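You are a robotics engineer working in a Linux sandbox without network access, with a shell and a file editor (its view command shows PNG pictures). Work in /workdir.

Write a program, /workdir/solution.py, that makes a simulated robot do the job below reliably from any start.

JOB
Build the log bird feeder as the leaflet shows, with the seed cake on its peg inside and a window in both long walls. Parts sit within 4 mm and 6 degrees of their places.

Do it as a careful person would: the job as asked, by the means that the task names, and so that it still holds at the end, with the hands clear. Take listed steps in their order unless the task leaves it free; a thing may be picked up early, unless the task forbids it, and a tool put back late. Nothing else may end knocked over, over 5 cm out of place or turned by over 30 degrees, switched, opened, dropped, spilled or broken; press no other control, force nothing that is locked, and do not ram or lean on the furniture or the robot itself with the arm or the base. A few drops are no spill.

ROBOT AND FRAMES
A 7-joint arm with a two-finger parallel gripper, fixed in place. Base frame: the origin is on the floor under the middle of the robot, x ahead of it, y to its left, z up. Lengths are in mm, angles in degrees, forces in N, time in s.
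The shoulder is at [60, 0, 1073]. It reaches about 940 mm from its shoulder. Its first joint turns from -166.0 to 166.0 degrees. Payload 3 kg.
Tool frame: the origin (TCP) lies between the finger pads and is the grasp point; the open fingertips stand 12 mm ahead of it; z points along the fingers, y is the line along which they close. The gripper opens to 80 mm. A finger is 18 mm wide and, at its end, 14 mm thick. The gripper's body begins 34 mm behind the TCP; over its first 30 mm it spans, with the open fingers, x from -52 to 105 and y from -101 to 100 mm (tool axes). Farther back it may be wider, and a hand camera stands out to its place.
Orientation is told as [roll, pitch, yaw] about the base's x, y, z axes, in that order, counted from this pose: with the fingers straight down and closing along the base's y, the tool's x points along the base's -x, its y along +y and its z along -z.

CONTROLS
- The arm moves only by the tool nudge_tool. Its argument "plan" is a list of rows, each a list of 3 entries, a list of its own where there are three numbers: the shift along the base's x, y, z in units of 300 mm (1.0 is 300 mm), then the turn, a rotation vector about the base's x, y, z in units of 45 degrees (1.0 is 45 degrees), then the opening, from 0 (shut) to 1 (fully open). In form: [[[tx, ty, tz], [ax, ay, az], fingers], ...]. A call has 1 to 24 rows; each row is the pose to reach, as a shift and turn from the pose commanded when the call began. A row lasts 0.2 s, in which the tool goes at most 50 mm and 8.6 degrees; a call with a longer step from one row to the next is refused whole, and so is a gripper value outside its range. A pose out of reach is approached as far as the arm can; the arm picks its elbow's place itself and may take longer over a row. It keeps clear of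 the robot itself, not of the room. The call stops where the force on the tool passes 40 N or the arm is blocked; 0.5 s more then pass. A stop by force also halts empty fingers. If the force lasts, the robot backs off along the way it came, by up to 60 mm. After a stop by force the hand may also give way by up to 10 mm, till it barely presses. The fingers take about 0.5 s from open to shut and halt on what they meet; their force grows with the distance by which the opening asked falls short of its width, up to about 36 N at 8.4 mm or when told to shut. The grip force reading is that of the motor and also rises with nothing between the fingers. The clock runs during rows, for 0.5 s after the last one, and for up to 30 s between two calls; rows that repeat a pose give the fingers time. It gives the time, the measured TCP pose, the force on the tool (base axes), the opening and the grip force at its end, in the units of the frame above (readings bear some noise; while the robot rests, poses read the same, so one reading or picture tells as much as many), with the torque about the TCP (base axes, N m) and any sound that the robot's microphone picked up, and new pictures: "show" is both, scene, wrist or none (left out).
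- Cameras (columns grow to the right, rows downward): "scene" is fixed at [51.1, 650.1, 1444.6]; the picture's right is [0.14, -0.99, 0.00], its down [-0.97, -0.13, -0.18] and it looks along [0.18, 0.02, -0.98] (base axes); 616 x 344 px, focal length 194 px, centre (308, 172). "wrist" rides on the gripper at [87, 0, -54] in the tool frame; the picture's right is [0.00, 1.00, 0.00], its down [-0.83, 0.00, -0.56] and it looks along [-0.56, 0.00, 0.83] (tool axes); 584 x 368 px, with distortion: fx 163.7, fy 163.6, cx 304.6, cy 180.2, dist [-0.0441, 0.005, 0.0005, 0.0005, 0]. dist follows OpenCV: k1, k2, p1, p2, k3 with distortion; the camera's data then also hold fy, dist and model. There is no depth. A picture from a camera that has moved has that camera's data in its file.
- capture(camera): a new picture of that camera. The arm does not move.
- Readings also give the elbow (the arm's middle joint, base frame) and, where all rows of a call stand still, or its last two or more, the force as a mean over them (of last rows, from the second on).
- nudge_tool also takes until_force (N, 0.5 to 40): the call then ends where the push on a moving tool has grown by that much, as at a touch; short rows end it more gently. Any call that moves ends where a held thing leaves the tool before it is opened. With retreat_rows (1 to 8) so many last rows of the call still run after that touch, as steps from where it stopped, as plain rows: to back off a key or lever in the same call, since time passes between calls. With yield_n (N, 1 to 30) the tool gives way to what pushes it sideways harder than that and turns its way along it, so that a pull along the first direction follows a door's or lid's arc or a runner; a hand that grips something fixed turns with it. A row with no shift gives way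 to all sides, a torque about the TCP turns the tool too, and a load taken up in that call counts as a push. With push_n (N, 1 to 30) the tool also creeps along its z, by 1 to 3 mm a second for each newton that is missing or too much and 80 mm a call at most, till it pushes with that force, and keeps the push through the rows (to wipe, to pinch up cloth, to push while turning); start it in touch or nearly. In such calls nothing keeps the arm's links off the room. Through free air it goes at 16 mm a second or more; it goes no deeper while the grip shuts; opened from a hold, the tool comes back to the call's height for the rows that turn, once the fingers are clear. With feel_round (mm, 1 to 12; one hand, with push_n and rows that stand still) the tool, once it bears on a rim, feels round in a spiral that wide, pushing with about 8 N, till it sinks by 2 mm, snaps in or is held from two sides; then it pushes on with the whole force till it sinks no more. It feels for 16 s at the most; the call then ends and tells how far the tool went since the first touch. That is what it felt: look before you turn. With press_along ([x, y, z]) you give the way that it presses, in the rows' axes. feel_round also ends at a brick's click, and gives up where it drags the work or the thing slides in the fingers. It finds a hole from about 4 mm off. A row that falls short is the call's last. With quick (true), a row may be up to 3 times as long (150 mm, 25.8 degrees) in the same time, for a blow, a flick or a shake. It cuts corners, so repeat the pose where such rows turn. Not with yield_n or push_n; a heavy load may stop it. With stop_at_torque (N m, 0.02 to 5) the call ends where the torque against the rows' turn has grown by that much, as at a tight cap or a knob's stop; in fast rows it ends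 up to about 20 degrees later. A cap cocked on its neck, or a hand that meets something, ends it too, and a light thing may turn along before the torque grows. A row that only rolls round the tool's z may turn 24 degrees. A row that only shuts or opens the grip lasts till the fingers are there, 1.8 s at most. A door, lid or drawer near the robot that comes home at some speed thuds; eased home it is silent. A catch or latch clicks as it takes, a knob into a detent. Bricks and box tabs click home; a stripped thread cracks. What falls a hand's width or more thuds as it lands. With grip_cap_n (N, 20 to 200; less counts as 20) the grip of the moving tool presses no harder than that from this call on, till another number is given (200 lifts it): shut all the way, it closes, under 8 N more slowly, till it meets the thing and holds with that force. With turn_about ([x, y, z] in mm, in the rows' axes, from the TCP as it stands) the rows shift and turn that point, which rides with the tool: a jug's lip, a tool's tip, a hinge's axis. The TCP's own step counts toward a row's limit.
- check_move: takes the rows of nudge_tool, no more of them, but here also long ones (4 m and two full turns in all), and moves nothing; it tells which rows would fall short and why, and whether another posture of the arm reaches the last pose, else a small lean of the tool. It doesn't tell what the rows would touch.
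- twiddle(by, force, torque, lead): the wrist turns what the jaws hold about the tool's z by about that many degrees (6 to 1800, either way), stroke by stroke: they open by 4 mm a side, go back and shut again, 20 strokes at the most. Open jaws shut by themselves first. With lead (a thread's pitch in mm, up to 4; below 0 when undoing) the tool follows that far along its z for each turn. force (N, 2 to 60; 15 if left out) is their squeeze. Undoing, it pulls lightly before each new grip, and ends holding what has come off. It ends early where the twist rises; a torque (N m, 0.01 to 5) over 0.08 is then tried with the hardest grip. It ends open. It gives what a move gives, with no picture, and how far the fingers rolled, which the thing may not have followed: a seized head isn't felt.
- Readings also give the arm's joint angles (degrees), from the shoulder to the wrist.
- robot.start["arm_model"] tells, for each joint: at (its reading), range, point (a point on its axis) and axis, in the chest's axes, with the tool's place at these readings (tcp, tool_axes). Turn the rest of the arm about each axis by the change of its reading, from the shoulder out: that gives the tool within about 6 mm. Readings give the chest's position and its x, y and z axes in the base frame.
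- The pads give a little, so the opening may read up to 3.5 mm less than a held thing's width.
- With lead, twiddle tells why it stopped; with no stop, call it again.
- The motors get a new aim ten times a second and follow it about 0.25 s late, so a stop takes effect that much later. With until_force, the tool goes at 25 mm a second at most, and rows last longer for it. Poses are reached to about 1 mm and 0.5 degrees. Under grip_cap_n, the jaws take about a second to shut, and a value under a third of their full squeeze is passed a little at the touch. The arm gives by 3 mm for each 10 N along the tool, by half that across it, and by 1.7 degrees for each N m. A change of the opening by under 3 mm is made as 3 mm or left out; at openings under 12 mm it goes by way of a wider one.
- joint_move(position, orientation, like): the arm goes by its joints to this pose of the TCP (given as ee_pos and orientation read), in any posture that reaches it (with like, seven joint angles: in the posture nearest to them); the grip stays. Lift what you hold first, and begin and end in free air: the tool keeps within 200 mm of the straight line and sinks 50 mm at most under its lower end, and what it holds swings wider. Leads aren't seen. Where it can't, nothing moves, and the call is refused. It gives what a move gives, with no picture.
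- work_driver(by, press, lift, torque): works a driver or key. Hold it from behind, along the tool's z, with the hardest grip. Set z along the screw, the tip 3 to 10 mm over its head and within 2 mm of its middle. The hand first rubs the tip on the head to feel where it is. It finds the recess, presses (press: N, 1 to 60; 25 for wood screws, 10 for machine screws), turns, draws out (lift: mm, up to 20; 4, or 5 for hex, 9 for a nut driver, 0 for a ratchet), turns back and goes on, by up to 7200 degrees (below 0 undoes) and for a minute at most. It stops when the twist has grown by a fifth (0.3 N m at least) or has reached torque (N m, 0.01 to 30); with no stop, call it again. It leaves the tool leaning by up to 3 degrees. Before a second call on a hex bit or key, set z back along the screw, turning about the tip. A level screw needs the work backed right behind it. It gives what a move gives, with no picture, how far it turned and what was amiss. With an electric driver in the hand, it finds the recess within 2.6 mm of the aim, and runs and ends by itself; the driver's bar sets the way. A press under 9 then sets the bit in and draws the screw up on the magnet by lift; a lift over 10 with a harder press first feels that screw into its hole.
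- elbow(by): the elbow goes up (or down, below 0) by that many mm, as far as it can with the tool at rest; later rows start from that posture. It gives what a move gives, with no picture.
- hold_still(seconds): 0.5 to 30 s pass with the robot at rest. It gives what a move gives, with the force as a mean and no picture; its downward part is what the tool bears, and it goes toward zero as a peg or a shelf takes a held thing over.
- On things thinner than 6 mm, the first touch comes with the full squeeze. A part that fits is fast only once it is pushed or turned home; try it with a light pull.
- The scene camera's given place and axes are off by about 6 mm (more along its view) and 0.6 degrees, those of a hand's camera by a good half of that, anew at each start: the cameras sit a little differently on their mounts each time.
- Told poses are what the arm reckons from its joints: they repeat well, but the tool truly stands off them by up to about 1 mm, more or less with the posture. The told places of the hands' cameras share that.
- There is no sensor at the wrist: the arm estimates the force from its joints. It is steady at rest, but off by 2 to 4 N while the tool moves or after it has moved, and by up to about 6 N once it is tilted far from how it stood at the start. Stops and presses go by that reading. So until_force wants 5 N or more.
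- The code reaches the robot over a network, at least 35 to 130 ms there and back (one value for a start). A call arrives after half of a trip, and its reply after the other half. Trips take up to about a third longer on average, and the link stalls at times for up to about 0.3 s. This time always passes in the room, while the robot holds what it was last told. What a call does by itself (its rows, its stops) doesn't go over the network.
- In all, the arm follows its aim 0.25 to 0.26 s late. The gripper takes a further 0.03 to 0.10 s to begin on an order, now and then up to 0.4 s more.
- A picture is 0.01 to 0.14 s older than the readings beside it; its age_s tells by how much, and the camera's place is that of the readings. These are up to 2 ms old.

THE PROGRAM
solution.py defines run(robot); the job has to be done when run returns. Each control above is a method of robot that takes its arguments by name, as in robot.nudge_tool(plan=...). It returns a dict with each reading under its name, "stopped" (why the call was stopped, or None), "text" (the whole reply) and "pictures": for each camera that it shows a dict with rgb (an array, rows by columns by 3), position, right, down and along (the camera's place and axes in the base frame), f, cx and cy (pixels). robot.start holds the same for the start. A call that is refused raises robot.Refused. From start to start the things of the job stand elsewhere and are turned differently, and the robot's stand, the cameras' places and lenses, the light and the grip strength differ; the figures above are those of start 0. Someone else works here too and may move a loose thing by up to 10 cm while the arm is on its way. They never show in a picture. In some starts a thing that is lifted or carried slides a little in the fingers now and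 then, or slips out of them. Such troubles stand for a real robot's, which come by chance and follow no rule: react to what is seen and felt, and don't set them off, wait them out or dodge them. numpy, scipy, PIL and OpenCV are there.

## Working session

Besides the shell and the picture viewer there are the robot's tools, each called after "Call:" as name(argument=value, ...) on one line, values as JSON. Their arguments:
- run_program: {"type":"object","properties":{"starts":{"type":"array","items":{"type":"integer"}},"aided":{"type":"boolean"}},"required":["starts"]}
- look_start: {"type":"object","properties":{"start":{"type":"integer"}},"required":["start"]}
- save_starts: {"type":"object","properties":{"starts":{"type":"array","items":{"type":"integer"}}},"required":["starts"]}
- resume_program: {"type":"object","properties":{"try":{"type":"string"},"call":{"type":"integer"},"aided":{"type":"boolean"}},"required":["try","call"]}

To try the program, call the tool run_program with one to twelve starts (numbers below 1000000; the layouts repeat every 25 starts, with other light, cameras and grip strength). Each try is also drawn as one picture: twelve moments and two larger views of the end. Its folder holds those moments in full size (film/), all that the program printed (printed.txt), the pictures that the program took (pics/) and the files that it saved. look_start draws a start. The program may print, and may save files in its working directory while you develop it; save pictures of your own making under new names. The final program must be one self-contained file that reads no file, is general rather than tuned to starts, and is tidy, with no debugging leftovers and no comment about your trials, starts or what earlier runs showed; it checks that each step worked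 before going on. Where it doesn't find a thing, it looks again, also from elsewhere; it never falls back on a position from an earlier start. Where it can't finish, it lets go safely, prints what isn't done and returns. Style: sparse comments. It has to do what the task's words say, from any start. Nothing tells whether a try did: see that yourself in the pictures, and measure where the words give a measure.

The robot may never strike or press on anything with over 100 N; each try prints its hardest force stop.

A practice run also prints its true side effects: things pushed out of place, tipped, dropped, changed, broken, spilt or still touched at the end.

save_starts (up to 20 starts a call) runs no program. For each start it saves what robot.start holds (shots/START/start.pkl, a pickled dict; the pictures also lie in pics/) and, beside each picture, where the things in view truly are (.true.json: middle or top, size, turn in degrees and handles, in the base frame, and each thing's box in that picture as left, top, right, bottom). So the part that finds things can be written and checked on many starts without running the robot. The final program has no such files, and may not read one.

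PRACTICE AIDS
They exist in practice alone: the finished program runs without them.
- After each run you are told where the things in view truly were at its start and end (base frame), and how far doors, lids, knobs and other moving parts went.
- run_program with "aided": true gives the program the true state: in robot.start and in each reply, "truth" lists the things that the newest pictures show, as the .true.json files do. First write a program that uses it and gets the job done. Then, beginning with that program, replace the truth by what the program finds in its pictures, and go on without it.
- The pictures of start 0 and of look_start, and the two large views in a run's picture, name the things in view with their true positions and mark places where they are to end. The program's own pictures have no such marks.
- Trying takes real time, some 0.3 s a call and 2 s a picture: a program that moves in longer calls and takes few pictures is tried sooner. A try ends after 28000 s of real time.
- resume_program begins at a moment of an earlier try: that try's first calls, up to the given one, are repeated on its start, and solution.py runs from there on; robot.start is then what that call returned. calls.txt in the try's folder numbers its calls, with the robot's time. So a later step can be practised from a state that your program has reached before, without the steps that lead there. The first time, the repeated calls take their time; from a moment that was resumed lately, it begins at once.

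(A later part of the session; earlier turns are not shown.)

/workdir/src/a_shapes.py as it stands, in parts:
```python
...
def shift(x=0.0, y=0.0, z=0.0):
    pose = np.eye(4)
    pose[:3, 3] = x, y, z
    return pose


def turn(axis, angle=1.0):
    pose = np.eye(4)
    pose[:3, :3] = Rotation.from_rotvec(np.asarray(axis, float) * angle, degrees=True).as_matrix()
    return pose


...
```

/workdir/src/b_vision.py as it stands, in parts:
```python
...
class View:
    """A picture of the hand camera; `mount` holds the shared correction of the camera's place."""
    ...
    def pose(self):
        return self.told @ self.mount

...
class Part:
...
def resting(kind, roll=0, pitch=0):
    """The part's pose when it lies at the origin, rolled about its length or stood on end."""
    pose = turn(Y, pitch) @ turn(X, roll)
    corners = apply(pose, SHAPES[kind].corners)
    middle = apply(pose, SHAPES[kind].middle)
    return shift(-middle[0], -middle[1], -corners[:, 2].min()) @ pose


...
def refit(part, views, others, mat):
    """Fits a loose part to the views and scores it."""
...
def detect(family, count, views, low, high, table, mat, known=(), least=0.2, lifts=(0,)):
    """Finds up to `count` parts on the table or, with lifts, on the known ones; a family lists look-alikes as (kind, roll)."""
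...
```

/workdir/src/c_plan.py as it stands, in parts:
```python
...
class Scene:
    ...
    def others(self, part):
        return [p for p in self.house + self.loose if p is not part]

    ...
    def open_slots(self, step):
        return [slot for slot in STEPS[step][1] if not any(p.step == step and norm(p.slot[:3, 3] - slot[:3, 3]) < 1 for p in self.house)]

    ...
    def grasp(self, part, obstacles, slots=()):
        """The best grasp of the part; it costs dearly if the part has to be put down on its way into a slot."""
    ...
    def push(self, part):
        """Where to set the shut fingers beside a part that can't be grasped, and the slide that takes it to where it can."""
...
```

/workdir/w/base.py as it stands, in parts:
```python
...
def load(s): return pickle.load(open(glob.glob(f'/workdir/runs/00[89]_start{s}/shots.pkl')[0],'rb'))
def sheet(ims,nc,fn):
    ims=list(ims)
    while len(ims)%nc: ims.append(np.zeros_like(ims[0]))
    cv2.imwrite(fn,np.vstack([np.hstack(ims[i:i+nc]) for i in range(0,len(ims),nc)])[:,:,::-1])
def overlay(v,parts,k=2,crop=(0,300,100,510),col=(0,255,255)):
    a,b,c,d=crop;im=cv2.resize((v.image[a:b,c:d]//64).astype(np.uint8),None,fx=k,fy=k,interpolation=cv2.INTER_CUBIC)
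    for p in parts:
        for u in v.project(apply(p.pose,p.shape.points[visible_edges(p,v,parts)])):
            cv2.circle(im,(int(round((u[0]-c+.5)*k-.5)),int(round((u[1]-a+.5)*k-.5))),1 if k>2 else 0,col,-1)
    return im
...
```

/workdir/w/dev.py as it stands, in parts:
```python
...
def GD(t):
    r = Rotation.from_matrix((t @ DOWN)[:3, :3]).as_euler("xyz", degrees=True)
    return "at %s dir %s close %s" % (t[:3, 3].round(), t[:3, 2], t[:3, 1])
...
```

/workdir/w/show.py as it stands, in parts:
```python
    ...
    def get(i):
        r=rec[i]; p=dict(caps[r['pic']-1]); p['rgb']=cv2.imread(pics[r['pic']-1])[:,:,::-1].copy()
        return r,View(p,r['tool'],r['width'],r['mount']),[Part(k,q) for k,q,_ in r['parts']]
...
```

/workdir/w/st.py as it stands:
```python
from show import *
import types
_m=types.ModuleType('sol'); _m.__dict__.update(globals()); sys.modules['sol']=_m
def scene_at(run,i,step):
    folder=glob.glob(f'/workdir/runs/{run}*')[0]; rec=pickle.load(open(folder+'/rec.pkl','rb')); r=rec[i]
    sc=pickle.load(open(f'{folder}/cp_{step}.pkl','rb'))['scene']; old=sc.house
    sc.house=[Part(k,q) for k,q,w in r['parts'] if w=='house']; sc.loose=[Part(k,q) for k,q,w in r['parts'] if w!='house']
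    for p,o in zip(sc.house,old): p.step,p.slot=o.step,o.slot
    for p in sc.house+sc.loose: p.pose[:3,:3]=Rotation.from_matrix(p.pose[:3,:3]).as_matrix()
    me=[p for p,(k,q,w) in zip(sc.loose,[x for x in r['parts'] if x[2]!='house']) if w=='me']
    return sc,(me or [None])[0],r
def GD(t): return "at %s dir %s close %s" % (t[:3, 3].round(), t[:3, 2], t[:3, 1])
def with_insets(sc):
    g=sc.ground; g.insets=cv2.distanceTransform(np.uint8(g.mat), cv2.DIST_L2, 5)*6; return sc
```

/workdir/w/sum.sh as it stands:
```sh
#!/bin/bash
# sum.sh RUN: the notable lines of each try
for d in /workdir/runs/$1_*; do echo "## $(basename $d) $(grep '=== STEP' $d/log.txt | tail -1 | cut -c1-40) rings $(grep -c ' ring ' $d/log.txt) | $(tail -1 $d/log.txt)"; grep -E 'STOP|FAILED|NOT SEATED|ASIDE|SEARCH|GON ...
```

Call:
run_program(starts=[510,511,512,513,515,516,517,518,519,520,521,522])

```text
start 510: the program ran to its end; ended at 612 s after 382 calls; force stops 0; side effects: none; picture: runs/051_start510/film.png
truly, at the start (base frame, mm): 
truly, at the end (base frame, mm): feeder floor middle [471.0, 358.0, 758.0], turned -19.0 degrees; short log middle [419.0, 391.0, 817.0], turned -109.0 degrees; window log middle [461.0, 331.0, 780.0], turned -19.0 degrees; window log middle [461.0, 331.0, 805.0], turned 162.0 degrees; gable middle [460.0, 331.0, 842.0], turned 161.0 degrees; roof half middle [416.0, 392.0, 854.0], turned 161.0 degrees; gable middle [489.0, 414.0, 842.0], turned 162.0 degrees; roof half middle [533.0, 353.0, 855.0], turned -18.0 degrees; ridge beam middle [475.0, 372.0, 866.0], turned -109.0 degrees; perch middle [447.0, 289.0, 773.0], turned 161.0 degrees; leaflet middle [675.0, 515.0, 873.0], turned -46.0 degrees
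The bird feeder is built.
real 1124 s, 99 pictures

start 511: the program ran to its end; ended at 587 s after 370 calls; force stops 0; side effects: none; picture: runs/051_start511/film.png
truly, at the start (base frame, mm): 
truly, at the end (base frame, mm): feeder floor middle [475.0, 389.0, 758.0], turned -146.0 degrees; short log middle [531.0, 410.0, 817.0], turned -56.0 degrees; short log middle [531.0, 410.0, 793.0], turned -56.0 degrees; window log middle [459.0, 414.0, 780.0], turned 34.0 degrees; short log middle [435.0, 345.0, 768.0], turned 124.0 degrees; short log middle [435.0, 345.0, 793.0], turned -56.0 degrees; gable middle [507.0, 341.0, 842.0], turned 34.0 degrees; roof half middle [534.0, 411.0, 854.0], turned 34.0 degrees; gable middle [458.0, 414.0, 842.0], turned 34.0 degrees; roof half middle [432.0, 342.0, 854.0], turned -146.0 degrees; ridge beam middle [482.0, 378.0, 866.0], turned -56.0 degrees; perch middle [433.0, 450.0, 773.0], turned -146.0 degrees; leaflet middle [657.0, 630.0, 873.0], turned -55.0 degrees
The bird feeder is built.
real 959 s, 97 pictures

start 512: the program ran to its end; ended at 712 s after 432 calls; force stops 0; side effects: none; picture: runs/051_start512/film.png
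truly, at the start (base frame, mm): 
truly, at the end (base frame, mm): feeder floor middle [593.0, 187.0, 758.0], turned 40.0 degrees; window log middle [612.0, 164.0, 780.0], turned -140.0 degrees; short log middle [628.0, 235.0, 817.0], turned -49.0 degrees; short log middle [629.0, 234.0, 793.0], turned 130.0 degrees; window log middle [612.0, 163.0, 805.0], turned 40.0 degrees; short log middle [540.0, 160.0, 768.0], turned 130.0 degrees; short log middle [628.0, 235.0, 768.0], turned -50.0 degrees; gable middle [555.0, 231.0, 842.0], turned -140.0 degrees; roof half middle [631.0, 238.0, 854.0], turned 40.0 degrees; gable middle [612.0, 164.0, 842.0], turned 40.0 degrees; roof half middle [537.0, 157.0, 854.0], turned -140.0 degrees; ridge beam middle [583.0, 198.0, 866.0], turned -50.0 degrees; perch middle [641.0, 130.0, 773.0], turned 40.0 degrees; leaflet middle [765.0, 396.0, 873.0], turned -45.0 degrees
The bird feeder is built.
real 1200 s, 117 pictures

start 513: the program ran to its end; ended at 760 s after 482 calls; force stops 0; side effects: none; picture: runs/051_start513/film.png
truly, at the start (base frame, mm): feeder floor middle [547.0, 389.0, 758.0], turned 135.0 degrees; seed cake middle [482.0, 245.0, 752.0], turned -165.0 degrees; short log middle [28.0, 625.0, 752.0], turned 36.0 degrees; short log middle [79.0, 530.0, 752.0], turned 17.0 degrees; window log middle [201.0, 772.0, 752.0], turned -154.0 degrees; window log middle [224.0, 664.0, 752.0], turned 27.0 degrees; short log middle [347.0, 193.0, 752.0], turned -23.0 degrees; short log middle [200.0, 438.0, 752.0], turned 34.0 degrees; window log middle [226.0, 559.0, 752.0], turned 46.0 degrees; window log middle [311.0, 572.0, 752.0], turned 56.0 degrees; short log middle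 [247.0, 408.0, 752.0], turned 49.0 degrees; short log middle [272.0, 371.0, 752.0], turned 45.0 degrees; gable middle [378.0, 522.0, 764.0], turned 62.0 degrees; roof half middle [679.0, 277.0, 750.0], turned -43.0 degrees; gable middle [360.0, 382.0, 764.0], turned 50.0 degrees; roof half middle [773.0, 152.0, 750.0], turned 150.0 degrees
truly, at the end (base frame, mm): feeder floor middle [547.0, 390.0, 758.0], turned 135.0 degrees; short log middle [579.0, 338.0, 817.0], turned 46.0 degrees; short log middle [578.0, 339.0, 793.0], turned -135.0 degrees; window log middle [568.0, 411.0, 780.0], turned -45.0 degrees; window log middle [506.0, 348.0, 780.0], turned 135.0 degrees; short log middle [495.0, 419.0, 817.0], turned -134.0 degrees; short log middle [495.0, 420.0, 793.0], turned 46.0 degrees; window log middle [506.0, 348.0, 805.0], turned 136.0 degrees; short log middle [578.0, 339.0, 768.0], turned 45.0 degrees; short log middle [495.0, 420.0, 768.0], turned 45.0 degrees; gable middle [568.0, 410.0, 842.0], turned 136.0 degrees; roof half middle [581.0, 335.0, 854.0], turned -45.0 degrees; gable middle [506.0, 347.0, 842.0], turned 136.0 degrees; roof half middle [493.0, 422.0, 854.0], turned 135.0 degrees; ridge beam middle [537.0, 378.0, 866.0], turned -134.0 degrees; leaflet middle [627.0, 644.0, 873.0], turned -41.0 degrees
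The bird feeder is built.
real 1183 s, 128 pictures

start 515: the program ran to its end; ended at 615 s after 384 calls; force stops 0; side effects: none; picture: runs/051_start515/film.png
truly, at the start (base frame, mm): feeder floor middle [386.0, 460.0, 758.0], turned 42.0 degrees; seed cake middle [323.0, 263.0, 752.0], turned -34.0 degrees; short log middle [-118.0, 644.0, 752.0], turned 176.0 degrees; short log middle [-28.0, 564.0, 752.0], turned 25.0 degrees; window log middle [72.0, 833.0, 752.0], turned -4.0 degrees; window log middle [145.0, 756.0, 752.0], turned 46.0 degrees; short log middle [85.0, 461.0, 752.0], turned 60.0 degrees; short log middle [23.0, 525.0, 752.0], turned 43.0 degrees; window log middle [136.0, 651.0, 752.0], turned 49.0 degrees; window log middle [249.0, 676.0, 752.0], turned 45.0 degrees; short log middle [217.0, 352.0, 752.0], turned -52.0 degrees; short log middle [161.0, 447.0, 752.0], turned -137.0 degrees; gable middle [233.0, 609.0, 764.0], turned 44.0 degrees; roof half middle [521.0, 329.0, 750.0], turned -34.0 degrees; gable middle [309.0, 620.0, 764.0], turned 51.0 degrees; roof half middle [609.0, 160.0, 750.0], turned -163.0 degrees
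truly, at the end (base frame, mm): gable middle [347.0, 505.0, 842.0], turned 42.0 degrees; roof half middle [422.0, 512.0, 854.0], turned 41.0 degrees; gable middle [405.0, 439.0, 842.0], turned 42.0 degrees; roof half middle [330.0, 430.0, 854.0], turned -139.0 degrees; ridge beam middle [376.0, 471.0, 866.0], turned -49.0 degrees; leaflet middle [627.0, 565.0, 873.0], turned -47.0 degrees
The bird feeder is built.
real 1059 s, 99 pictures

start 516: the program ran to its end; ended at 704 s after 408 calls; force stops 0; side effects: none; picture: runs/051_start516/film.png
truly, at the start (base frame, mm): 
truly, at the end (base frame, mm): feeder floor middle [402.0, 329.0, 758.0], turned 123.0 degrees; gable middle [426.0, 346.0, 842.0], turned 123.0 degrees; roof half middle [423.0, 270.0, 854.0], turned -57.0 degrees; gable middle [352.0, 298.0, 842.0], turned 123.0 degrees; roof half middle [356.0, 374.0, 854.0], turned 122.0 degrees; ridge beam middle [389.0, 322.0, 866.0], turned -147.0 degrees; perch middle [463.0, 370.0, 773.0], turned -57.0 degrees
The bird feeder is built.
real 1176 s, 112 pictures

start 517: the program ran to its end; ended at 757 s after 410 calls; force stops 0; side effects: none; picture: runs/051_start517/film.png
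truly, at the start (base frame, mm): 
truly, at the end (base frame, mm): feeder floor middle [450.0, 439.0, 758.0], turned -43.0 degrees; seed cake middle [461.0, 450.0, 768.0], turned 115.0 degrees; short log middle [418.0, 490.0, 817.0], turned -132.0 degrees; short log middle [504.0, 412.0, 817.0], turned 48.0 degrees; window log middle [431.0, 419.0, 780.0], turned -43.0 degrees; window log middle [491.0, 483.0, 780.0], turned 137.0 degrees; short log middle [419.0, 490.0, 793.0], turned 47.0 degrees; short log middle [504.0, 412.0, 793.0], turned 47.0 degrees; window log middle [431.0, 418.0, 805.0], turned 138.0 degrees; window log middle [491.0, 484.0, 805.0], turned 138.0 degrees; short log middle [418.0, 490.0, 768.0], turned 47.0 degrees; short log middle [503.0, 411.0, 768.0], turned 47.0 degrees; gable middle [437.0, 581.0, 765.0], turned 55.0 degrees; roof half middle [522.0, 258.0, 750.0], turned -38.0 degrees; gable middle [490.0, 483.0, 842.0], turned 138.0 degrees; roof half middle [679.0, 215.0, 750.0], turned -45.0 degrees
Stopped: no gable was found. Not built in: 1 x gable, 1 x ridge, 2 x roof half.
real 1295 s, 117 pictures

start 518: the program ran to its end; ended at 666 s after 396 calls; force stops 0; side effects: none; picture: runs/051_start518/film.png
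truly, at the start (base frame, mm): 
truly, at the end (base frame, mm): feeder floor middle [423.0, 526.0, 758.0], turned 153.0 degrees; short log middle [364.0, 540.0, 817.0], turned 63.0 degrees; window log middle [396.0, 474.0, 780.0], turned 153.0 degrees; window log middle [395.0, 475.0, 805.0], turned 153.0 degrees; gable middle [396.0, 474.0, 842.0], turned 153.0 degrees; roof half middle [471.0, 485.0, 854.0], turned -27.0 degrees; gable middle [436.0, 552.0, 842.0], turned -27.0 degrees; roof half middle [361.0, 541.0, 854.0], turned 152.0 degrees; ridge beam middle [416.0, 513.0, 866.0], turned -117.0 degrees; leaflet middle [559.0, 735.0, 873.0], turned -45.0 degrees
The bird feeder is built.
real 1076 s, 104 pictures

start 519: the program ran to its end; ended at 654 s after 405 calls; force stops 0; side effects: none; picture: runs/051_start519/film.png
truly, at the start (base frame, mm): 
truly, at the end (base frame, mm): feeder floor middle [511.0, 460.0, 758.0], turned -48.0 degrees; short log middle [562.0, 427.0, 793.0], turned 42.0 degrees; window log middle [490.0, 441.0, 780.0], turned 132.0 degrees; short log middle [484.0, 513.0, 793.0], turned -138.0 degrees; short log middle [484.0, 513.0, 768.0], turned 42.0 degrees; short log middle [561.0, 427.0, 768.0], turned 42.0 degrees; short log middle [561.0, 427.0, 817.0], turned 42.0 degrees; gable middle [555.0, 500.0, 842.0], turned 132.0 degrees; roof half middle [564.0, 424.0, 854.0], turned -48.0 degrees; gable middle [490.0, 441.0, 842.0], turned -48.0 degrees; roof half middle [481.0, 516.0, 854.0], turned 132.0 degrees; ridge beam middle [523.0, 470.0, 866.0], turned -138.0 degrees; perch middle [457.0, 411.0, 773.0], turned 132.0 degrees; leaflet middle [712.0, 732.0, 873.0], turned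 -47.0 degrees
The bird feeder is built.
real 1130 s, 106 pictures

start 520: the program ran to its end; ended at 592 s after 379 calls; force stops 0; side effects: none; picture: runs/051_start520/film.png
truly, at the start (base frame, mm): feeder floor middle [475.0, 324.0, 758.0], turned 79.0 degrees; seed cake middle [551.0, 144.0, 752.0], turned -57.0 degrees; short log middle [37.0, 468.0, 752.0], turned -45.0 degrees; short log middle [112.0, 561.0, 752.0], turned 58.0 degrees; window log middle [287.0, 766.0, 752.0], turned -54.0 degrees; window log middle [172.0, 684.0, 752.0], turned -57.0 degrees; short log middle [162.0, 482.0, 752.0], turned 45.0 degrees; short log middle [206.0, 439.0, 752.0], turned 48.0 degrees; window log middle [269.0, 615.0, 752.0], turned 40.0 degrees; window log middle [300.0, 584.0, 752.0], turned 44.0 degrees; short log middle [235.0, 408.0, 752.0], turned 45.0 degrees; short log middle [303.0, 252.0, 752.0], turned -33.0 degrees; gable middle [353.0, 539.0, 764.0], turned 44.0 degrees; roof half middle [681.0, 225.0, 750.0], turned 135.0 degrees; gable middle [335.0, 435.0, 764.0], turned 55.0 degrees; roof half middle [814.0, 147.0, 750.0], turned -25.0 degrees
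truly, at the end (base frame, mm): feeder floor middle [474.0, 324.0, 758.0], turned 79.0 degrees; window log middle [417.0, 336.0, 780.0], turned -101.0 degrees; short log middle [449.0, 271.0, 768.0], turned -11.0 degrees; gable middle [417.0, 336.0, 842.0], turned 79.0 degrees; roof half middle [448.0, 267.0, 854.0], turned -101.0 degrees; gable middle [503.0, 320.0, 842.0], turned 79.0 degrees; roof half middle [471.0, 389.0, 854.0], turned 79.0 degrees; ridge beam middle [460.0, 328.0, 866.0], turned -11.0 degrees; perch middle [546.0, 311.0, 773.0], turned -101.0 degrees; leaflet middle [691.0, 558.0, 873.0], turned -58.0 degrees
The bird feeder is built.
real 936 s, 100 pictures

start 521: the program ran to its end; ended at 783 s after 469 calls; force stops 0; side effects: none; picture: runs/051_start521/film.png
truly, at the start (base frame, mm): 
truly, at the end (base frame, mm): feeder floor middle [491.0, 442.0, 758.0], turned -39.0 degrees; short log middle [455.0, 490.0, 817.0], turned -129.0 degrees; window log middle [473.0, 419.0, 780.0], turned 141.0 degrees; short log middle [545.0, 417.0, 793.0], turned 51.0 degrees; window log middle [472.0, 419.0, 805.0], turned 141.0 degrees; short log middle [546.0, 417.0, 768.0], turned -129.0 degrees; gable middle [528.0, 488.0, 842.0], turned 141.0 degrees; roof half middle [453.0, 493.0, 854.0], turned 141.0 degrees; gable middle [473.0, 419.0, 842.0], turned 141.0 degrees; roof half middle [549.0, 414.0, 854.0], turned -39.0 degrees; ridge beam middle [501.0, 454.0, 866.0], turned -129.0 degrees; perch middle [445.0, 385.0, 773.0], turned -39.0 degrees; leaflet middle [757.0, 663.0, 873.0], turned -43.0 degrees
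The bird feeder is built.
real 1526 s, 107 pictures

start 522: the program ran to its end; ended at 709 s after 409 calls; force stops 0; side effects: none; picture: runs/051_start522/film.png
truly, at the start (base frame, mm): feeder floor middle [594.0, 148.0, 758.0], turned -148.0 degrees; seed cake middle [688.0, -36.0, 752.0], turned 112.0 degrees; short log middle [244.0, 430.0, 752.0], turned 43.0 degrees; short log middle [210.0, 476.0, 752.0], turned -153.0 degrees; window log middle [382.0, 648.0, 752.0], turned 57.0 degrees; window log middle [264.0, 396.0, 752.0], turned 46.0 degrees; short log middle [258.0, 305.0, 752.0], turned 43.0 degrees; short log middle [313.0, 254.0, 752.0], turned 29.0 degrees; window log middle [384.0, 442.0, 752.0], turned 33.0 degrees; window log middle [440.0, 399.0, 752.0], turned 46.0 degrees; short log middle [393.0, 192.0, 752.0], turned 17.0 degrees; short log middle [450.0, 53.0, 752.0], turned 106.0 degrees; gable middle [473.0, 358.0, 764.0], turned 44.0 degrees; roof half middle [787.0, 32.0, 750.0], turned 56.0 degrees; gable middle [509.0, 318.0, 764.0], turned 40.0 degrees; roof half middle [918.0, -72.0, 750.0], turned 140.0 degrees
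truly, at the end (base frame, mm): feeder floor middle [595.0, 148.0, 758.0], turned -147.0 degrees; window log middle [580.0, 173.0, 780.0], turned 33.0 degrees; window log middle [579.0, 172.0, 805.0], turned 33.0 degrees; gable middle [579.0, 172.0, 842.0], turned 33.0 degrees; roof half middle [654.0, 169.0, 854.0], turned 33.0 degrees; gable middle [627.0, 98.0, 842.0], turned 33.0 degrees; roof half middle [551.0, 101.0, 854.0], turned -147.0 degrees; ridge beam middle [603.0, 136.0, 866.0], turned -57.0 degrees; perch middle [556.0, 209.0, 773.0], turned -147.0 degrees; leaflet middle [682.0, 443.0, 873.0], turned -47.0 degrees
The bird feeder is built.
real 1208 s, 111 pictures
```

```bash
cd /workdir; head -12 runs/051_start517/log.txt | cut -c1-420; grep -nE "SEARCH|spotted|GONE|ASIDE|False|STOP" runs/051_start517/log.txt | cut -c1-260; sed -n '/=== STEP 7/,$p' runs/051_start517/log.txt | cut -c1-200 | grep -vE " ring | down "; cat w/show.py
```

```text
  15   26   45   straighten [77.2, -27.1, -18.5, 145.8, -9.7, 60.3, 8.2] [56.0, -25.8, 1.3, 145.9, 0.8, 59.6, -0.4]
  57  108  303 survey z 739.43 [ 2.12 -2.13 -0.71 -0.31 -0.07  0.09] floor [451.1  438.33 756.68] -42.9 roof ha:78 short l:76 roof ha:73 short l:72 short l:72 short l:72 short l:69 ridge:69 short l:67 perch:67 notch-u:66 notch-d:64 notch-d:60 notch-u:59 gable:57 cake:55 gable:54
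  57  108  303 === STEP 0 cake
  57  108  343 pick cake [319. 243. 751.] c3.3 at [ 0.  0. 17.] dir [ 0.  0. -1.] close [0. 1. 0.] open 72
  60  131  355   there True cake 0.55 [-0.55 -0.55 -0.    0.    0.   -0.  ]
  70  143  370   held 0.27 [ 0.03  0.57 -0.3   0.04 -0.07  0.  ] w 47.3
  70  143  370   SLID cake 0.27 [ 0.03  0.57 -0.3   0.04 -0.07  0.  ]
  72  144  372   held 0.36 [ 0.05  0.34  0.01  1.28 -0.39 -0.01] w 47.3
  72  144  372   house True [0.74] [-0.19 -0.07 -0.22  0.   -0.    0.05]
  72  144  372   slot [-0.  0.  0.  0.  0.  0.]
  74  146  374   insert from [-0.12  0.33 22.42 -0.08  0.13  0.03]
  75  149  378      down [-0.25  0.3  -1.78  0.02  0.13 -0.07] [-0.4, 0.0, 2.9]
68: 142  250  515 STOP stopped in row 4: the held thing left the tool; the commanded pose is now the measured one [36.2, 766.8, 849.3] [0.5, -0.2, 1.3] 0.0
70: 143  250  516   SEARCH [('notch-up log', 1)] [ 72.55 767.62 841.27]
71: 145  253  523    spotted 1 (260, 0.55, (0,)) [('notch-up log', array([ 53., 796., 748.]), 0.65, array([-0.,  1.,  0.]), False)]
72: 145  253  523   SEARCHED [('notch-up log', array([ 53., 796., 748.]), 0.65, array([-0.,  1.,  0.]), False)] missing []
76: 151  265  532   SET ASIDE
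83: 166  289  553   SET ASIDE
90: 182  319  588   SET ASIDE
236: 364  585  988 STOP stopped in row 4: the held thing left the tool; the commanded pose is now the measured one [427.4, 602.3, 904.6] [-0.3, 0.3, -0.4] 0.0
238: 365  586  989   SEARCH [('notch-up log', 1)] [404.52 574.19 901.11]
239: 367  587  995    spotted 1 (260, 0.55, (0,)) []
240: 373  599 1037    spotted 4 (260, 0.4, (0, 25, 60, 95)) []
241: 387  638 1114    spotted 7 (2000, 0.15, (0, 25)) [('notch-up log', array([429., 584., 748.]), np.float64(0.19), array([0., 1., 0.]), False)]
242: 387  638 1114   SEARCHED [] missing [('notch-up log', 1)]
243: 387  638 1114   SEARCH [('notch-up log', 1)] [450.93 439.27 756.46]
244: 389  672 1147    spotted 1 (260, 0.55, (0,)) []
245: 395  684 1195    spotted 4 (260, 0.4, (0, 25, 60, 95)) []
246: 409  726 1273    spotted 7 (2000, 0.15, (0, 25)) [('notch-down log', array([429., 584., 751.]), np.float64(0.19), array([0.  , 0.71, 0.71]), False)]
247: 409  726 1273   SEARCHED [] missing [('notch-up log', 1)]
 340  548  931 === STEP 7 gable
 340  548  932 pick gable [345. 606. 764.] c0.3 at [-18.   0.  26.] dir [ 0.  0. -1.] close [0. 1. 0.] open 40
 342  554  938   there True gable 0.62 [-0.16 -0.2  -0.    0.   -0.    0.09]
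 345  558  943   grip 17.8 28.5
 348  564  955   held 0.47 [ 0.08  0.36 -1.09  0.2   1.43 -0.35] w 17.8
 350  565  958   held 0.43 [-0.27 -0.17 -0.45 -0.05  0.49 -0.01] w 17.8
 350  565  959   house True [0.42] [-0.45  0.01 -0.51 -0.    0.    0.1 ]
 350  565  959   slot [-0.29  0.17  0.01 -0.    0.    0.23]
 352  568  962   insert from [-0.49 -0.61  8.95 -0.25  0.22  0.15]
 353  569  966   inserted -0.2
 357  573  974   house True [0.43] [-0.14  0.19 -0.12  0.    0.   -0.06]
 357  573  974   slot [ 0.21 -0.14  0.01  0.   -0.    0.19]
 357  573  975     seat gable 0.43 [-0.07  0.14 -0.27 -0.07 -0.08 -0.34] 0.8
 357  573  975   seated 0.43 [ 0.14  0.01  0.01  0.   -0.   -0.15]
 357  573  975 pick gable [406. 575. 764.] c4.9 at [36.  0. 28.] dir [-0.34  0.   -0.94] close [0. 1. 0.] open 40
 359  578  979   there True gable 0.70 [-0.69  0.25 -0.   -0.   -0.   -0.  ]
 362  583  984   grip 17.6 29.2
 364  585  988 STOP stopped in row 4: the held thing left the tool; the commanded pose is now the measured one [427.4, 602.3, 904.6] [-0.3, 0.3, -0.4] 0.0
 364  585  988   TRAVEL FAILED [560.7   52.1  888.49  85.63  20.2   -0.  ] [705.6   58.54 904.41  -9.04  20.1   -0.  ] [52.0, 54.8, 10.4, 56.7, -5.1, 88.9, 11.0] []
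 365  586  989   SEARCH [('notch-up log', 1)] [404.52 574.19 901.11]
 367  587  995    spotted 1 (260, 0.55, (0,)) []
 373  599 1037    spotted 4 (260, 0.4, (0, 25, 60, 95)) []
 387  638 1114    spotted 7 (2000, 0.15, (0, 25)) [('notch-up log', array([429., 584., 748.]), np.float64(0.19), array([0., 1., 0.]), False)]
 387  638 1114   SEARCHED [] missing [('notch-up log', 1)]
 387  638 1114   SEARCH [('notch-up log', 1)] [450.93 439.27 756.46]
 389  672 1147    spotted 1 (260, 0.55, (0,)) []
 395  684 1195    spotted 4 (260, 0.4, (0, 25, 60, 95)) []
 409  726 1273    spotted 7 (2000, 0.15, (0, 25)) [('notch-down log', array([429., 584., 751.]), np.float64(0.19), array([0.  , 0.71, 0.71]), False)]
 409  726 1273   SEARCHED [] missing [('notch-up log', 1)]
 410  757 1295 END pics 117
"""show.py RUN i j ... : overlays of recorded fits (no indices: list them)"""
from base import *
import sys
def records(run):
    folder=glob.glob(f'/workdir/runs/{run}*')[0]
    rec=pickle.load(open(folder+'/rec.pkl','rb')); start,replies=pickle.load(open(folder+'/replies.pkl','rb'))
    caps=[o['pictures']['wrist'] for n,k,o in replies if n=='capture']
    pics=sorted(glob.glob(folder+'/pics/*_wrist.png'),key=lambda f:int(os.path.basename(f).split('_')[0]))[-len(caps):]
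    def get(i):
        r=rec[i]; p=dict(caps[r['pic']-1]); p['rgb']=cv2.imread(pics[r['pic']-1])[:,:,::-1].copy()
        return r,View(p,r['tool'],r['width'],r['mount']),[Part(k,q) for k,q,_ in r['parts']]
    return rec,get
if __name__=='__main__':
    rec,get=records(sys.argv[1])
    if len(sys.argv)==2: print(' | '.join('%d %s %s'%(i,r['tag'],''.join(k[:7] for k,_,w in r['parts'] if w=='me')) for i,r in enumerate(rec)))
    else:
        K=float(os.environ.get('K',2)); crop=tuple(map(int,os.environ.get('C','20,300,140,470').split(','))); ims=[]
        for i in map(int,sys.argv[2:]):
            r,v,P=get(i); ims.append(overlay(v,P if not os.environ.get('RAW') else [],K,crop))
        sheet(ims,min(len(ims),int(os.environ.get('N',2))),'/workdir/w/a.png')
```

View /workdir/runs/051_start517/film.png

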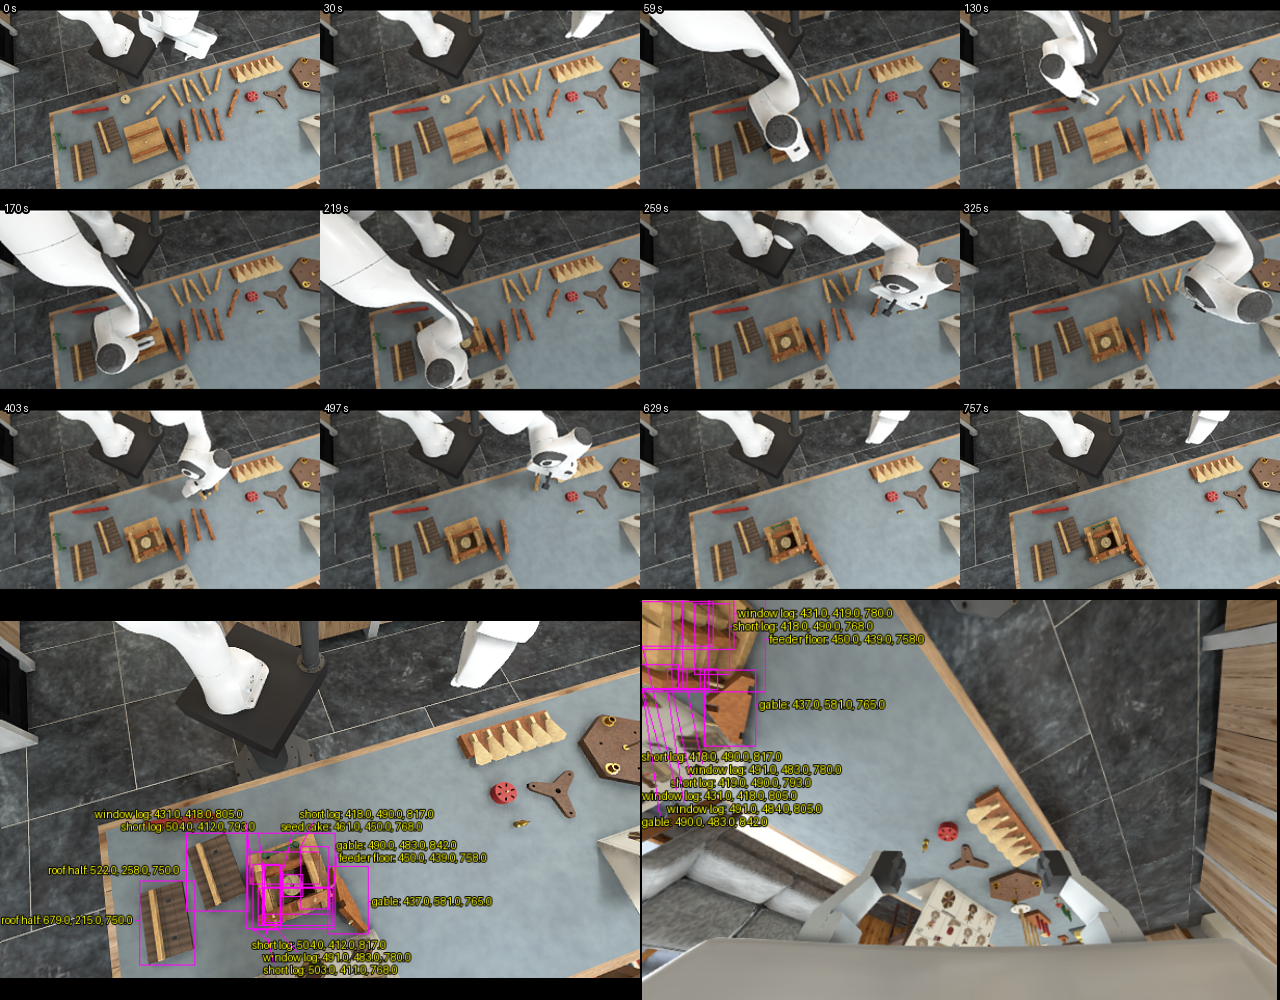

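```bash
cd /workdir/w; ls ../runs/051_start517/*.pkl | xargs -n1 basename | tr '\n' ' '; ls t*.py | tr '\n' ' '; grep -l "spot_" *.py; cat > sp.py <<'E'
from st import *
def spot(run,n):
    folder=glob.glob(f'/workdir/runs/{run}*')[0]; d=pickle.load(open(f'{folder}/spot_{n}.pkl','rb'))
    start,replies=pickle.load(open(folder+'/replies.pkl','rb')); caps=[o['pictures']['wrist'] for n,k,o in replies if n=='capture']
    pics=sorted(glob.glob(folder+'/pics/*_wrist.png'),key=lambda f:int(os.path.basename(f).split('_')[0]))[-len(caps):]
    views=[View({**caps[i-1],'rgb':cv2.imread(pics[i-1])[:,:,::-1].copy()},t,w,d['mount']) for i,t,w in d['views']]
    return with_insets(d['scene']),d['mat'],views,d['args']
if __name__=='__main__':
    sc,mat,views,args=spot(sys.argv[1],sys.argv[2]); print(args)
    crop=tuple(map(int,os.environ.get('C','20,280,150,450').split(',')))
    sheet([overlay(v,[],2,crop) for v in views[:4]],2,'a.png')
E
OMP_NUM_THREADS=1 python3 sp.py 051_start517 3
```

```text
cp_0.pkl cp_1.pkl cp_2.pkl cp_3.pkl cp_4.pkl cp_5.pkl cp_6.pkl cp_7.pkl rec.pkl replies.pkl spot_1.pkl spot_2.pkl spot_3.pkl spot_4.pkl spot_5.pkl spot_6.pkl spot_7.pkl t1.py t10.py t11.py t12.py t13.py t14.py t15.py t16.py t17.py t18.py t19.py t2.py t20.py t21.py t22.py t23.py t24.py t25.py t26.py t27.py t28.py t29.py t3.py t30.py t31.py t32.py t33.py t34.py t35.py t36.py t4.py t5.py t6.py t7.py t8.py t9.py hooks.py
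(array([404.52, 574.19, 739.43]), 260, 0.4, (0, 25, 60, 95))
```

View /workdir/w/a.png

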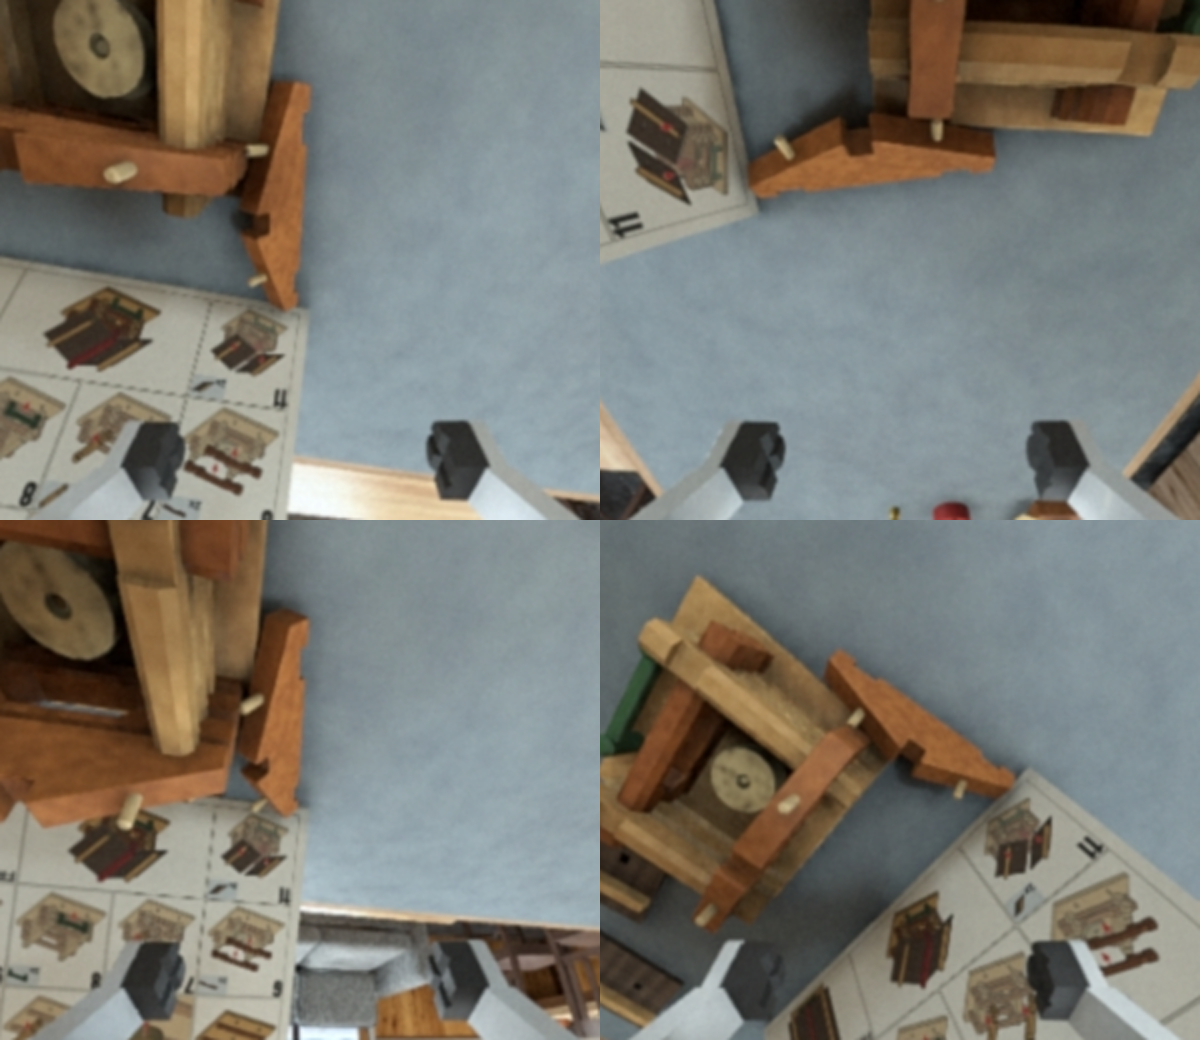

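```bash
cd /workdir/w; cat > t37.py <<'E'
from sp import *
sc,mat,views,args=spot('051_start517',3); around=args[0]
for fam in ([('gable',r) for r in (0,60,90)],[('gable',r) for r in (0,30,60,90)]):
  for lifts in ((0,),(0,25,60,95)):
    t0=time.time(); f=detect(fam,1,views,around[:2]-260,around[:2]+260,sc.table,mat,sc.others(None),0.05,lifts)
    print(fam,lifts,[(p.kind,p.middle,p.score,p.pose[2,:3],p.propped) for p in f],'%.1f s'%(time.time()-t0))
for roll in (-60,-45,-30,-15,15,30,45,60):
    p=Part('gable',shift(437,581,sc.table)@turn(Z,55)@resting('gable',roll)); p.propped=True
    refit(p,views,sc.others(None),mat); a=p.score; refit(p,views,sc.others(None),mat); print(roll,'%.2f %.2f'%(a,p.score),p.middle,p.pose[2,:3])
    if p.score>0.45: best=p
sc.loose.append(best); slots=sc.open_slots(7)
for name,g in (('grasp',sc.grasp(best,sc.others(best),slots)),('push',sc.push(best))):
    print(name,g.cost,None if g.tool is None else GD(g.tool),g.slide)
E
OMP_NUM_THREADS=1 python3 t37.py
```

```text
[('gable', 0), ('gable', 60), ('gable', 90)] (0,) [('gable', array([441.53, 578.51, 759.5 ]), 0.30378920738910137, array([-0.  ,  0.87,  0.5 ]), False)] 6.9 s
[('gable', 0), ('gable', 60), ('gable', 90)] (0, 25, 60, 95) [('gable', array([441.42, 578.58, 762.95]), 0.2755256494843927, array([-0.08,  0.86,  0.51]), True)] 12.4 s
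[('gable', 0), ('gable', 30), ('gable', 60), ('gable', 90)] (0,) [('gable', array([436.78, 581.53, 765.19]), np.float64(0.3509273887153507), array([0.  , 0.5 , 0.87]), False)] 9.2 s
[('gable', 0), ('gable', 30), ('gable', 60), ('gable', 90)] (0, 25, 60, 95) [('gable', array([437.9 , 579.37, 770.11]), 0.38277460902779525, array([-0.07,  0.61,  0.79]), True)] 16.5 s
-60 0.09 0.11 [438.15 581.34 755.15] [-0.05 -0.86  0.51]
-45 0.10 0.11 [436.89 581.12 763.61] [ 0.01 -0.7   0.72]
-30 0.12 0.13 [436.9  582.79 766.66] [-0.02 -0.49  0.87]
-15 0.14 0.14 [436.47 582.08 766.16] [-0.   -0.22  0.97]
15 0.28 0.59 [437.82 580.99 764.33] [0.   0.59 0.81]
30 0.67 0.67 [438.25 580.9  764.43] [-0.    0.62  0.79]
45 0.67 0.67 [438.25 580.91 764.44] [-0.    0.62  0.79]
60 0.57 0.67 [438.25 580.9  764.38] [-0.    0.62  0.79]
grasp inf None None
push 10.055397017388405 at [67. 30.  2.] dir [ 0.3  -0.72 -0.63] close [ 0.03  0.67 -0.74] [ 24.63 -17.13   0.  ]
```

```bash
cd /workdir/w; ls | grep -vE '^t[0-9]+\.py$' | tr '\n' ' '; for f in $(grep -l "Builder\." *.py | grep -vE 'hooks|dev.py|^t[0-9]'); do echo "--- $f"; head -c 1200 $f; done; H=9 W=170 ./sum.sh 051 | grep -vE "spotted|TRAVEL FAILED|PICK FAILED|SEARCH \[" | head -60
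```

```text
NOTES.md a.png a1.png arm0.py b.pkl b.png b2.py base.py bench.py bund.py c1.py c2.py c3.py c4.py c5.py c6.py c7.py cakes.py calls.py det0.pkl det1.pkl det10.pkl det11.pkl det12.pkl det13.pkl det14.pkl det15.pkl det16.pkl det17.pkl det18.pkl det19.pkl det2.pkl det20.pkl det21.pkl det22.pkl det23.pkl det24.pkl det3.pkl det5.pkl det6.pkl det7.pkl det8.pkl det9.pkl dev.py e1.py e2.py e3.py e4.py e5.py ed.py ev1.py exp1.py exp2.py exp3.py exp4.py exp5.py exp_c2.py exp_drag.py exp_drop.py exp_inspect.py g1.py g2.py g3.py g4.py geo.py h1.py hooks.py ins.py ins2.py ins3.py leaf0.pkl leaf1.pkl leaf10.pkl leaf11.pkl leaf12.pkl leaf13.pkl leaf14.pkl leaf15.pkl leaf16.pkl leaf17.pkl leaf18.pkl leaf19.pkl leaf2.pkl leaf20.pkl leaf21.pkl leaf22.pkl leaf23.pkl leaf24.pkl leaf3.pkl leaf5.pkl leaf6.pkl leaf7.pkl leaf8.pkl leaf9.pkl m0.png m1.png m2.png m3.png m4.png meas.py mon.sh mont.py mos.py mos2.py o1.txt o2.txt pics.py q.py replay.py runs.txt sh.py show.py sp.py st.py stats.py sum.sh t16.pkl truth045.txt v1.py v2.py v3.py v4.py views.py --- exp5.py
_ins0 = Builder.insert
def _insx(b, seat):
    r = _ins0(b, seat); held = b.held; b.track_held(b.arm.look()); L("   force", b.arm.squeeze); b.held = held; return r
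Builder.insert = _insx
_wrap(Builder, "holding", None, lambda b, c, r: L("   holding", r, b.arm.width, b.arm.squeeze))
--- exp_c2.py
def _build(b):
    arm, scene = b.arm, b.scene
    def ask(o, n=3):
        arm.opening = o; arm.run([arm.aim] * n); return "%.1f>%.1f/%.1f%s" % (o, arm.width, arm.squeeze, "!" if arm.stopped else "")
    L(*[ask(o) for o in (56, 50.7, 47.5, 47.5, 46.8, 46.8, 46.1, 45.4, 45.4, 44.7, 44, 44, 43.3, 50.7, 47.5, 45.8, 45.8, 50.7, 47.5, 46.2, 46.2, 80)])
    part = [p for p in scene.loose if p.kind == "cake"][0]
    g = scene.grasp(part, scene.others(part), STEPS[0][1])
    arm.opening = g.opening
    b.travel(moved(part.pose @ g.tool, 55 * Z))
    for k in range(22):
        b.still_there(part, arm.look())
        goal = part.pose @ g.tool
        arm.move(moved(goal, 20 * Z)); arm.move(goal, pace=5, until_force=10)
        a = (47.0, 46.5)[k % 2]
        out = [ask(o) for o in (56, a + 3.2, a)]
        if k % 4 > 1: arm.opening = arm.width
        for dz in (4, 4, -4, -4):
            arm.rise(dz, pace=6); out.append("%.1f>%.1f/%.1f" % (arm.opening, arm.width, arm.squeeze))
        L("TRY", *out)
        ask(g.opening); arm.rise(55)
Builder.build = _build
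--- exp_drag.py
def _build(b):
    arm, scene = b.arm, b.scene
    for kind in ("roof half", "short log", "gable", "notch-up log", "ridge", "perch"):
        L("#### TEST", kind)
        p = max((p for p in scene.loose if p.kind == kind), key=lambda p: norm(p.middle[:2] - SHOULDER[:2]))
        g = scene.push(p)
        if g.tool is None: L("#### NO DRAG"); continue
        b.pick(g)
Builder.build = _build
--- exp_drop.py
def _build(b):
    arm, scene = b.arm, b.scene
    for kind in OPT["kinds"].split("/")[int(START) % 2].replace("_", " ").split(","):
        L("#### TEST", kind)
        g = min((scene.grasp(p, scene.others(p)) for p in scene.loose if p.kind == kind and p.pose[2, 2] > .99), key=lambda g: g.cost)
        if not b.pick(g): continue
        spot = scene.free_spot(b.carried, b.held, 24, 0)
        if not b.carry(spot.pose, 80): continue
        aim = arm.aim; side = 1 if (aim[:3, 1] @ (aim[:3, 3] - SHOULDER)) < 0 else -1
        arm.move(aim @ turn(X, 65 * side)); arm.grip(40); arm.move(aim); arm.grip(0)
        known = [p for p in scene.loose if p is not b.carried]
        b.holding()
        for k in range(6):
            new = [p for p in scene.loose if piece(p.kind) == piece(kind) and not any(norm(p.middle - q.middle) < 8 for q in known)]
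            if not new: L("#### LOST"); break
            p = new[0]; L("#### STATE", p.kind, p.middle, p.pose[2, :3], p.score)
            if p.pose[2, 2] > 0.99: break
            g = scene.next_grasp(p)
            if g.tool is None: L("#### NO GRASP"); break
            if b.pick(g): b.set_aside(0)
            if g.part is not p: known.append(--- exp_inspect.py
_wo = Builder.work_on
def _wo2(b, k):
    _wo(b, k)
    if not b.scene.open_slots(k): b.inspect()
Builder.work_on = _wo2
## 051_start510  375  603 1111 === STEP 10 end rings 9 |  382  612 1124 END pics 99
## 051_start511  363  575  945 === STEP 10 end rings 5 |  370  587  959 END pics 97
## 051_start512  424  698 1185 === STEP 10 end rings 15 |  432  712 1200 END pics 117
 299  490  842   SET ASIDE
 337  540  928   supported False
 337  540  928   SET ASIDE
 349  559  963   HOUSE MOVED [-0.74 -0.81 -0.46  0.   -0.   -0.17]
 349  559  963   CHECK
 389  635 1078     CHECK again ridge 0.70 [ 0.11  0.73  1.36  0.09  0.49 -0.53] 2.6
## 051_start513  475  749 1170 === STEP 10 end rings 0 |  482  760 1183 END pics 128
  83  165  372 STOP stopped in row 5: the held thing left the tool [437.8, 253.1, 790.6] [-0.1, -0.7, 1.1] 0.0
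  86  170  378   SEARCHED [('short log', array([426., 228., 749.]), 0.79, array([ 0.,  1., -0.]), False)] missing []
 218  360  620 STOP stopped in row 1: the held thing left the tool [208.9, 539.6, 795.3] [-1.5, -0.7, -0.8] 0.0
 220  362  624   SEARCHED [('notch-down log', array([226., 554., 752.]), 0.75, array([-0.,  0.,  1.]), False)] missing []
## 051_start515  377  604 1045 === STEP 10 end rings 8 |  384  615 1059 END pics 99
 327  521  903   INSERT FAILED 2.1
 342  545  950     CHECK again ridge 0.67 [-0.71  0.4   1.01  0.01  0.01  0.12] 1.4
## 051_start516  401  695 1164 === STEP 10 end rings 5 |  408  704 1176 END pics 112
  79  208  463   SEARCHED [('notch-down log', array([302., 601., 753.]), 0.8, array([0., 0., 1.]), False)] missing []
 173  357  644   SLID notch-up log 0.34 [-0.03 -0.04  0.03 -0.48 -0.   -0.03]
## 051_start517  340  548  931 === STEP 7 gable rings 5 |  410  757 1295 END pics 117
 142  250  515 STOP stopped in row 4: the held thing left the tool [36.2, 766.8, 849.3] [0.5, -0.2, 1.3] 0.0
 145  253  523   SEARCHED [('notch-up log', array([ 53., 796., 748.]), 0.65, array([-0.,  1.,  0.]), False)] missing []
 151  265  532   SET ASIDE
 166  289  553   SET ASIDE
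 182  319  588   SET ASIDE
 364  585  988 STOP stopped in row 4: the held thing left the tool [427.4, 602.3, 904.6] [-0.3, 0.3, -0.4] 0.0
## 051_start518  389  656 1061 === STEP 10 end rings 7 |  396  666 1076 END pics 104
  53  122  319   SEARCHED [('notch-down log', array([222., 681., 752.]), 0.78, array([-0.,  0.,  1.]), False)] missing []
  55  138  346   there False cake 0.50 [0. 0. 0. 0. 0. 0.]
  55  138  346   BACK OFF [  0.6    0.35 -55.17   0.2    0.1   -0.23] 71.8
  58  142  349   SEARCHED [('cake', array([270., 288., 752.]), 0.72, array([ 0., -0.,  1.]), False)] missing []
## 051_start519  398  644 1117 === STEP 10 end rings 6 |  405  654 1130 END pics 106
 138  250  535 STOP stopped in row 5: the held thing left the tool [309.5, 746.7, 846.8] [0.4, 0.3, -0.7] 0.0
 141  252  539   SEARCHED [('notch-up log', array([254., 787., 752.]), 0.66, array([-0.,  0.,  1.]), False)] missing []
 207  347  655   SET ASIDE
## 051_start520  371  578  920 === STEP 10 end rings 1 |  379  592  936 END pics 100
## 051_start521  462  774 1514 === STEP 10 end rings 44 |  469  783 1526 END pics 107
 204  345  662   INSERT FAILED 1.5
 326  531  956   INSERT FAILED 5.4
 338  554 1023   INSERT FAILED 4.7
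 348  573 1077   INSERT FAILED 5.6
 361  598 1145   INSERT FAILED 5.2
 371  616 1193   INSERT FAILED 5.1
 381  635 1247   INSERT FAILED 5.5
 394  660 1311   INSERT FAILED 5.9
## 051_start522  401  696 1192 === STEP 10 end rings 13 |  409  708 1208 END pics 111
  79  187  430   SEARCHED [('gable', array([473., 359., 765.]), 0.74, array([-0., -0.,  1.]), False)] missing []
 248  455  799   SLID notch-down log 0.33 [ 0.21  0.54  0.79  0.18 -0.52  0.16]
 250  458  805   SLID notch-down log 0.30 [-0.26 -0.07  0.17 -0.16  0.21  0.07]
 365  634 1087     CHECK again ridge 0.67 [-0.42 -0.31  1.15  0.29  0.47  0.12] 2.0
```

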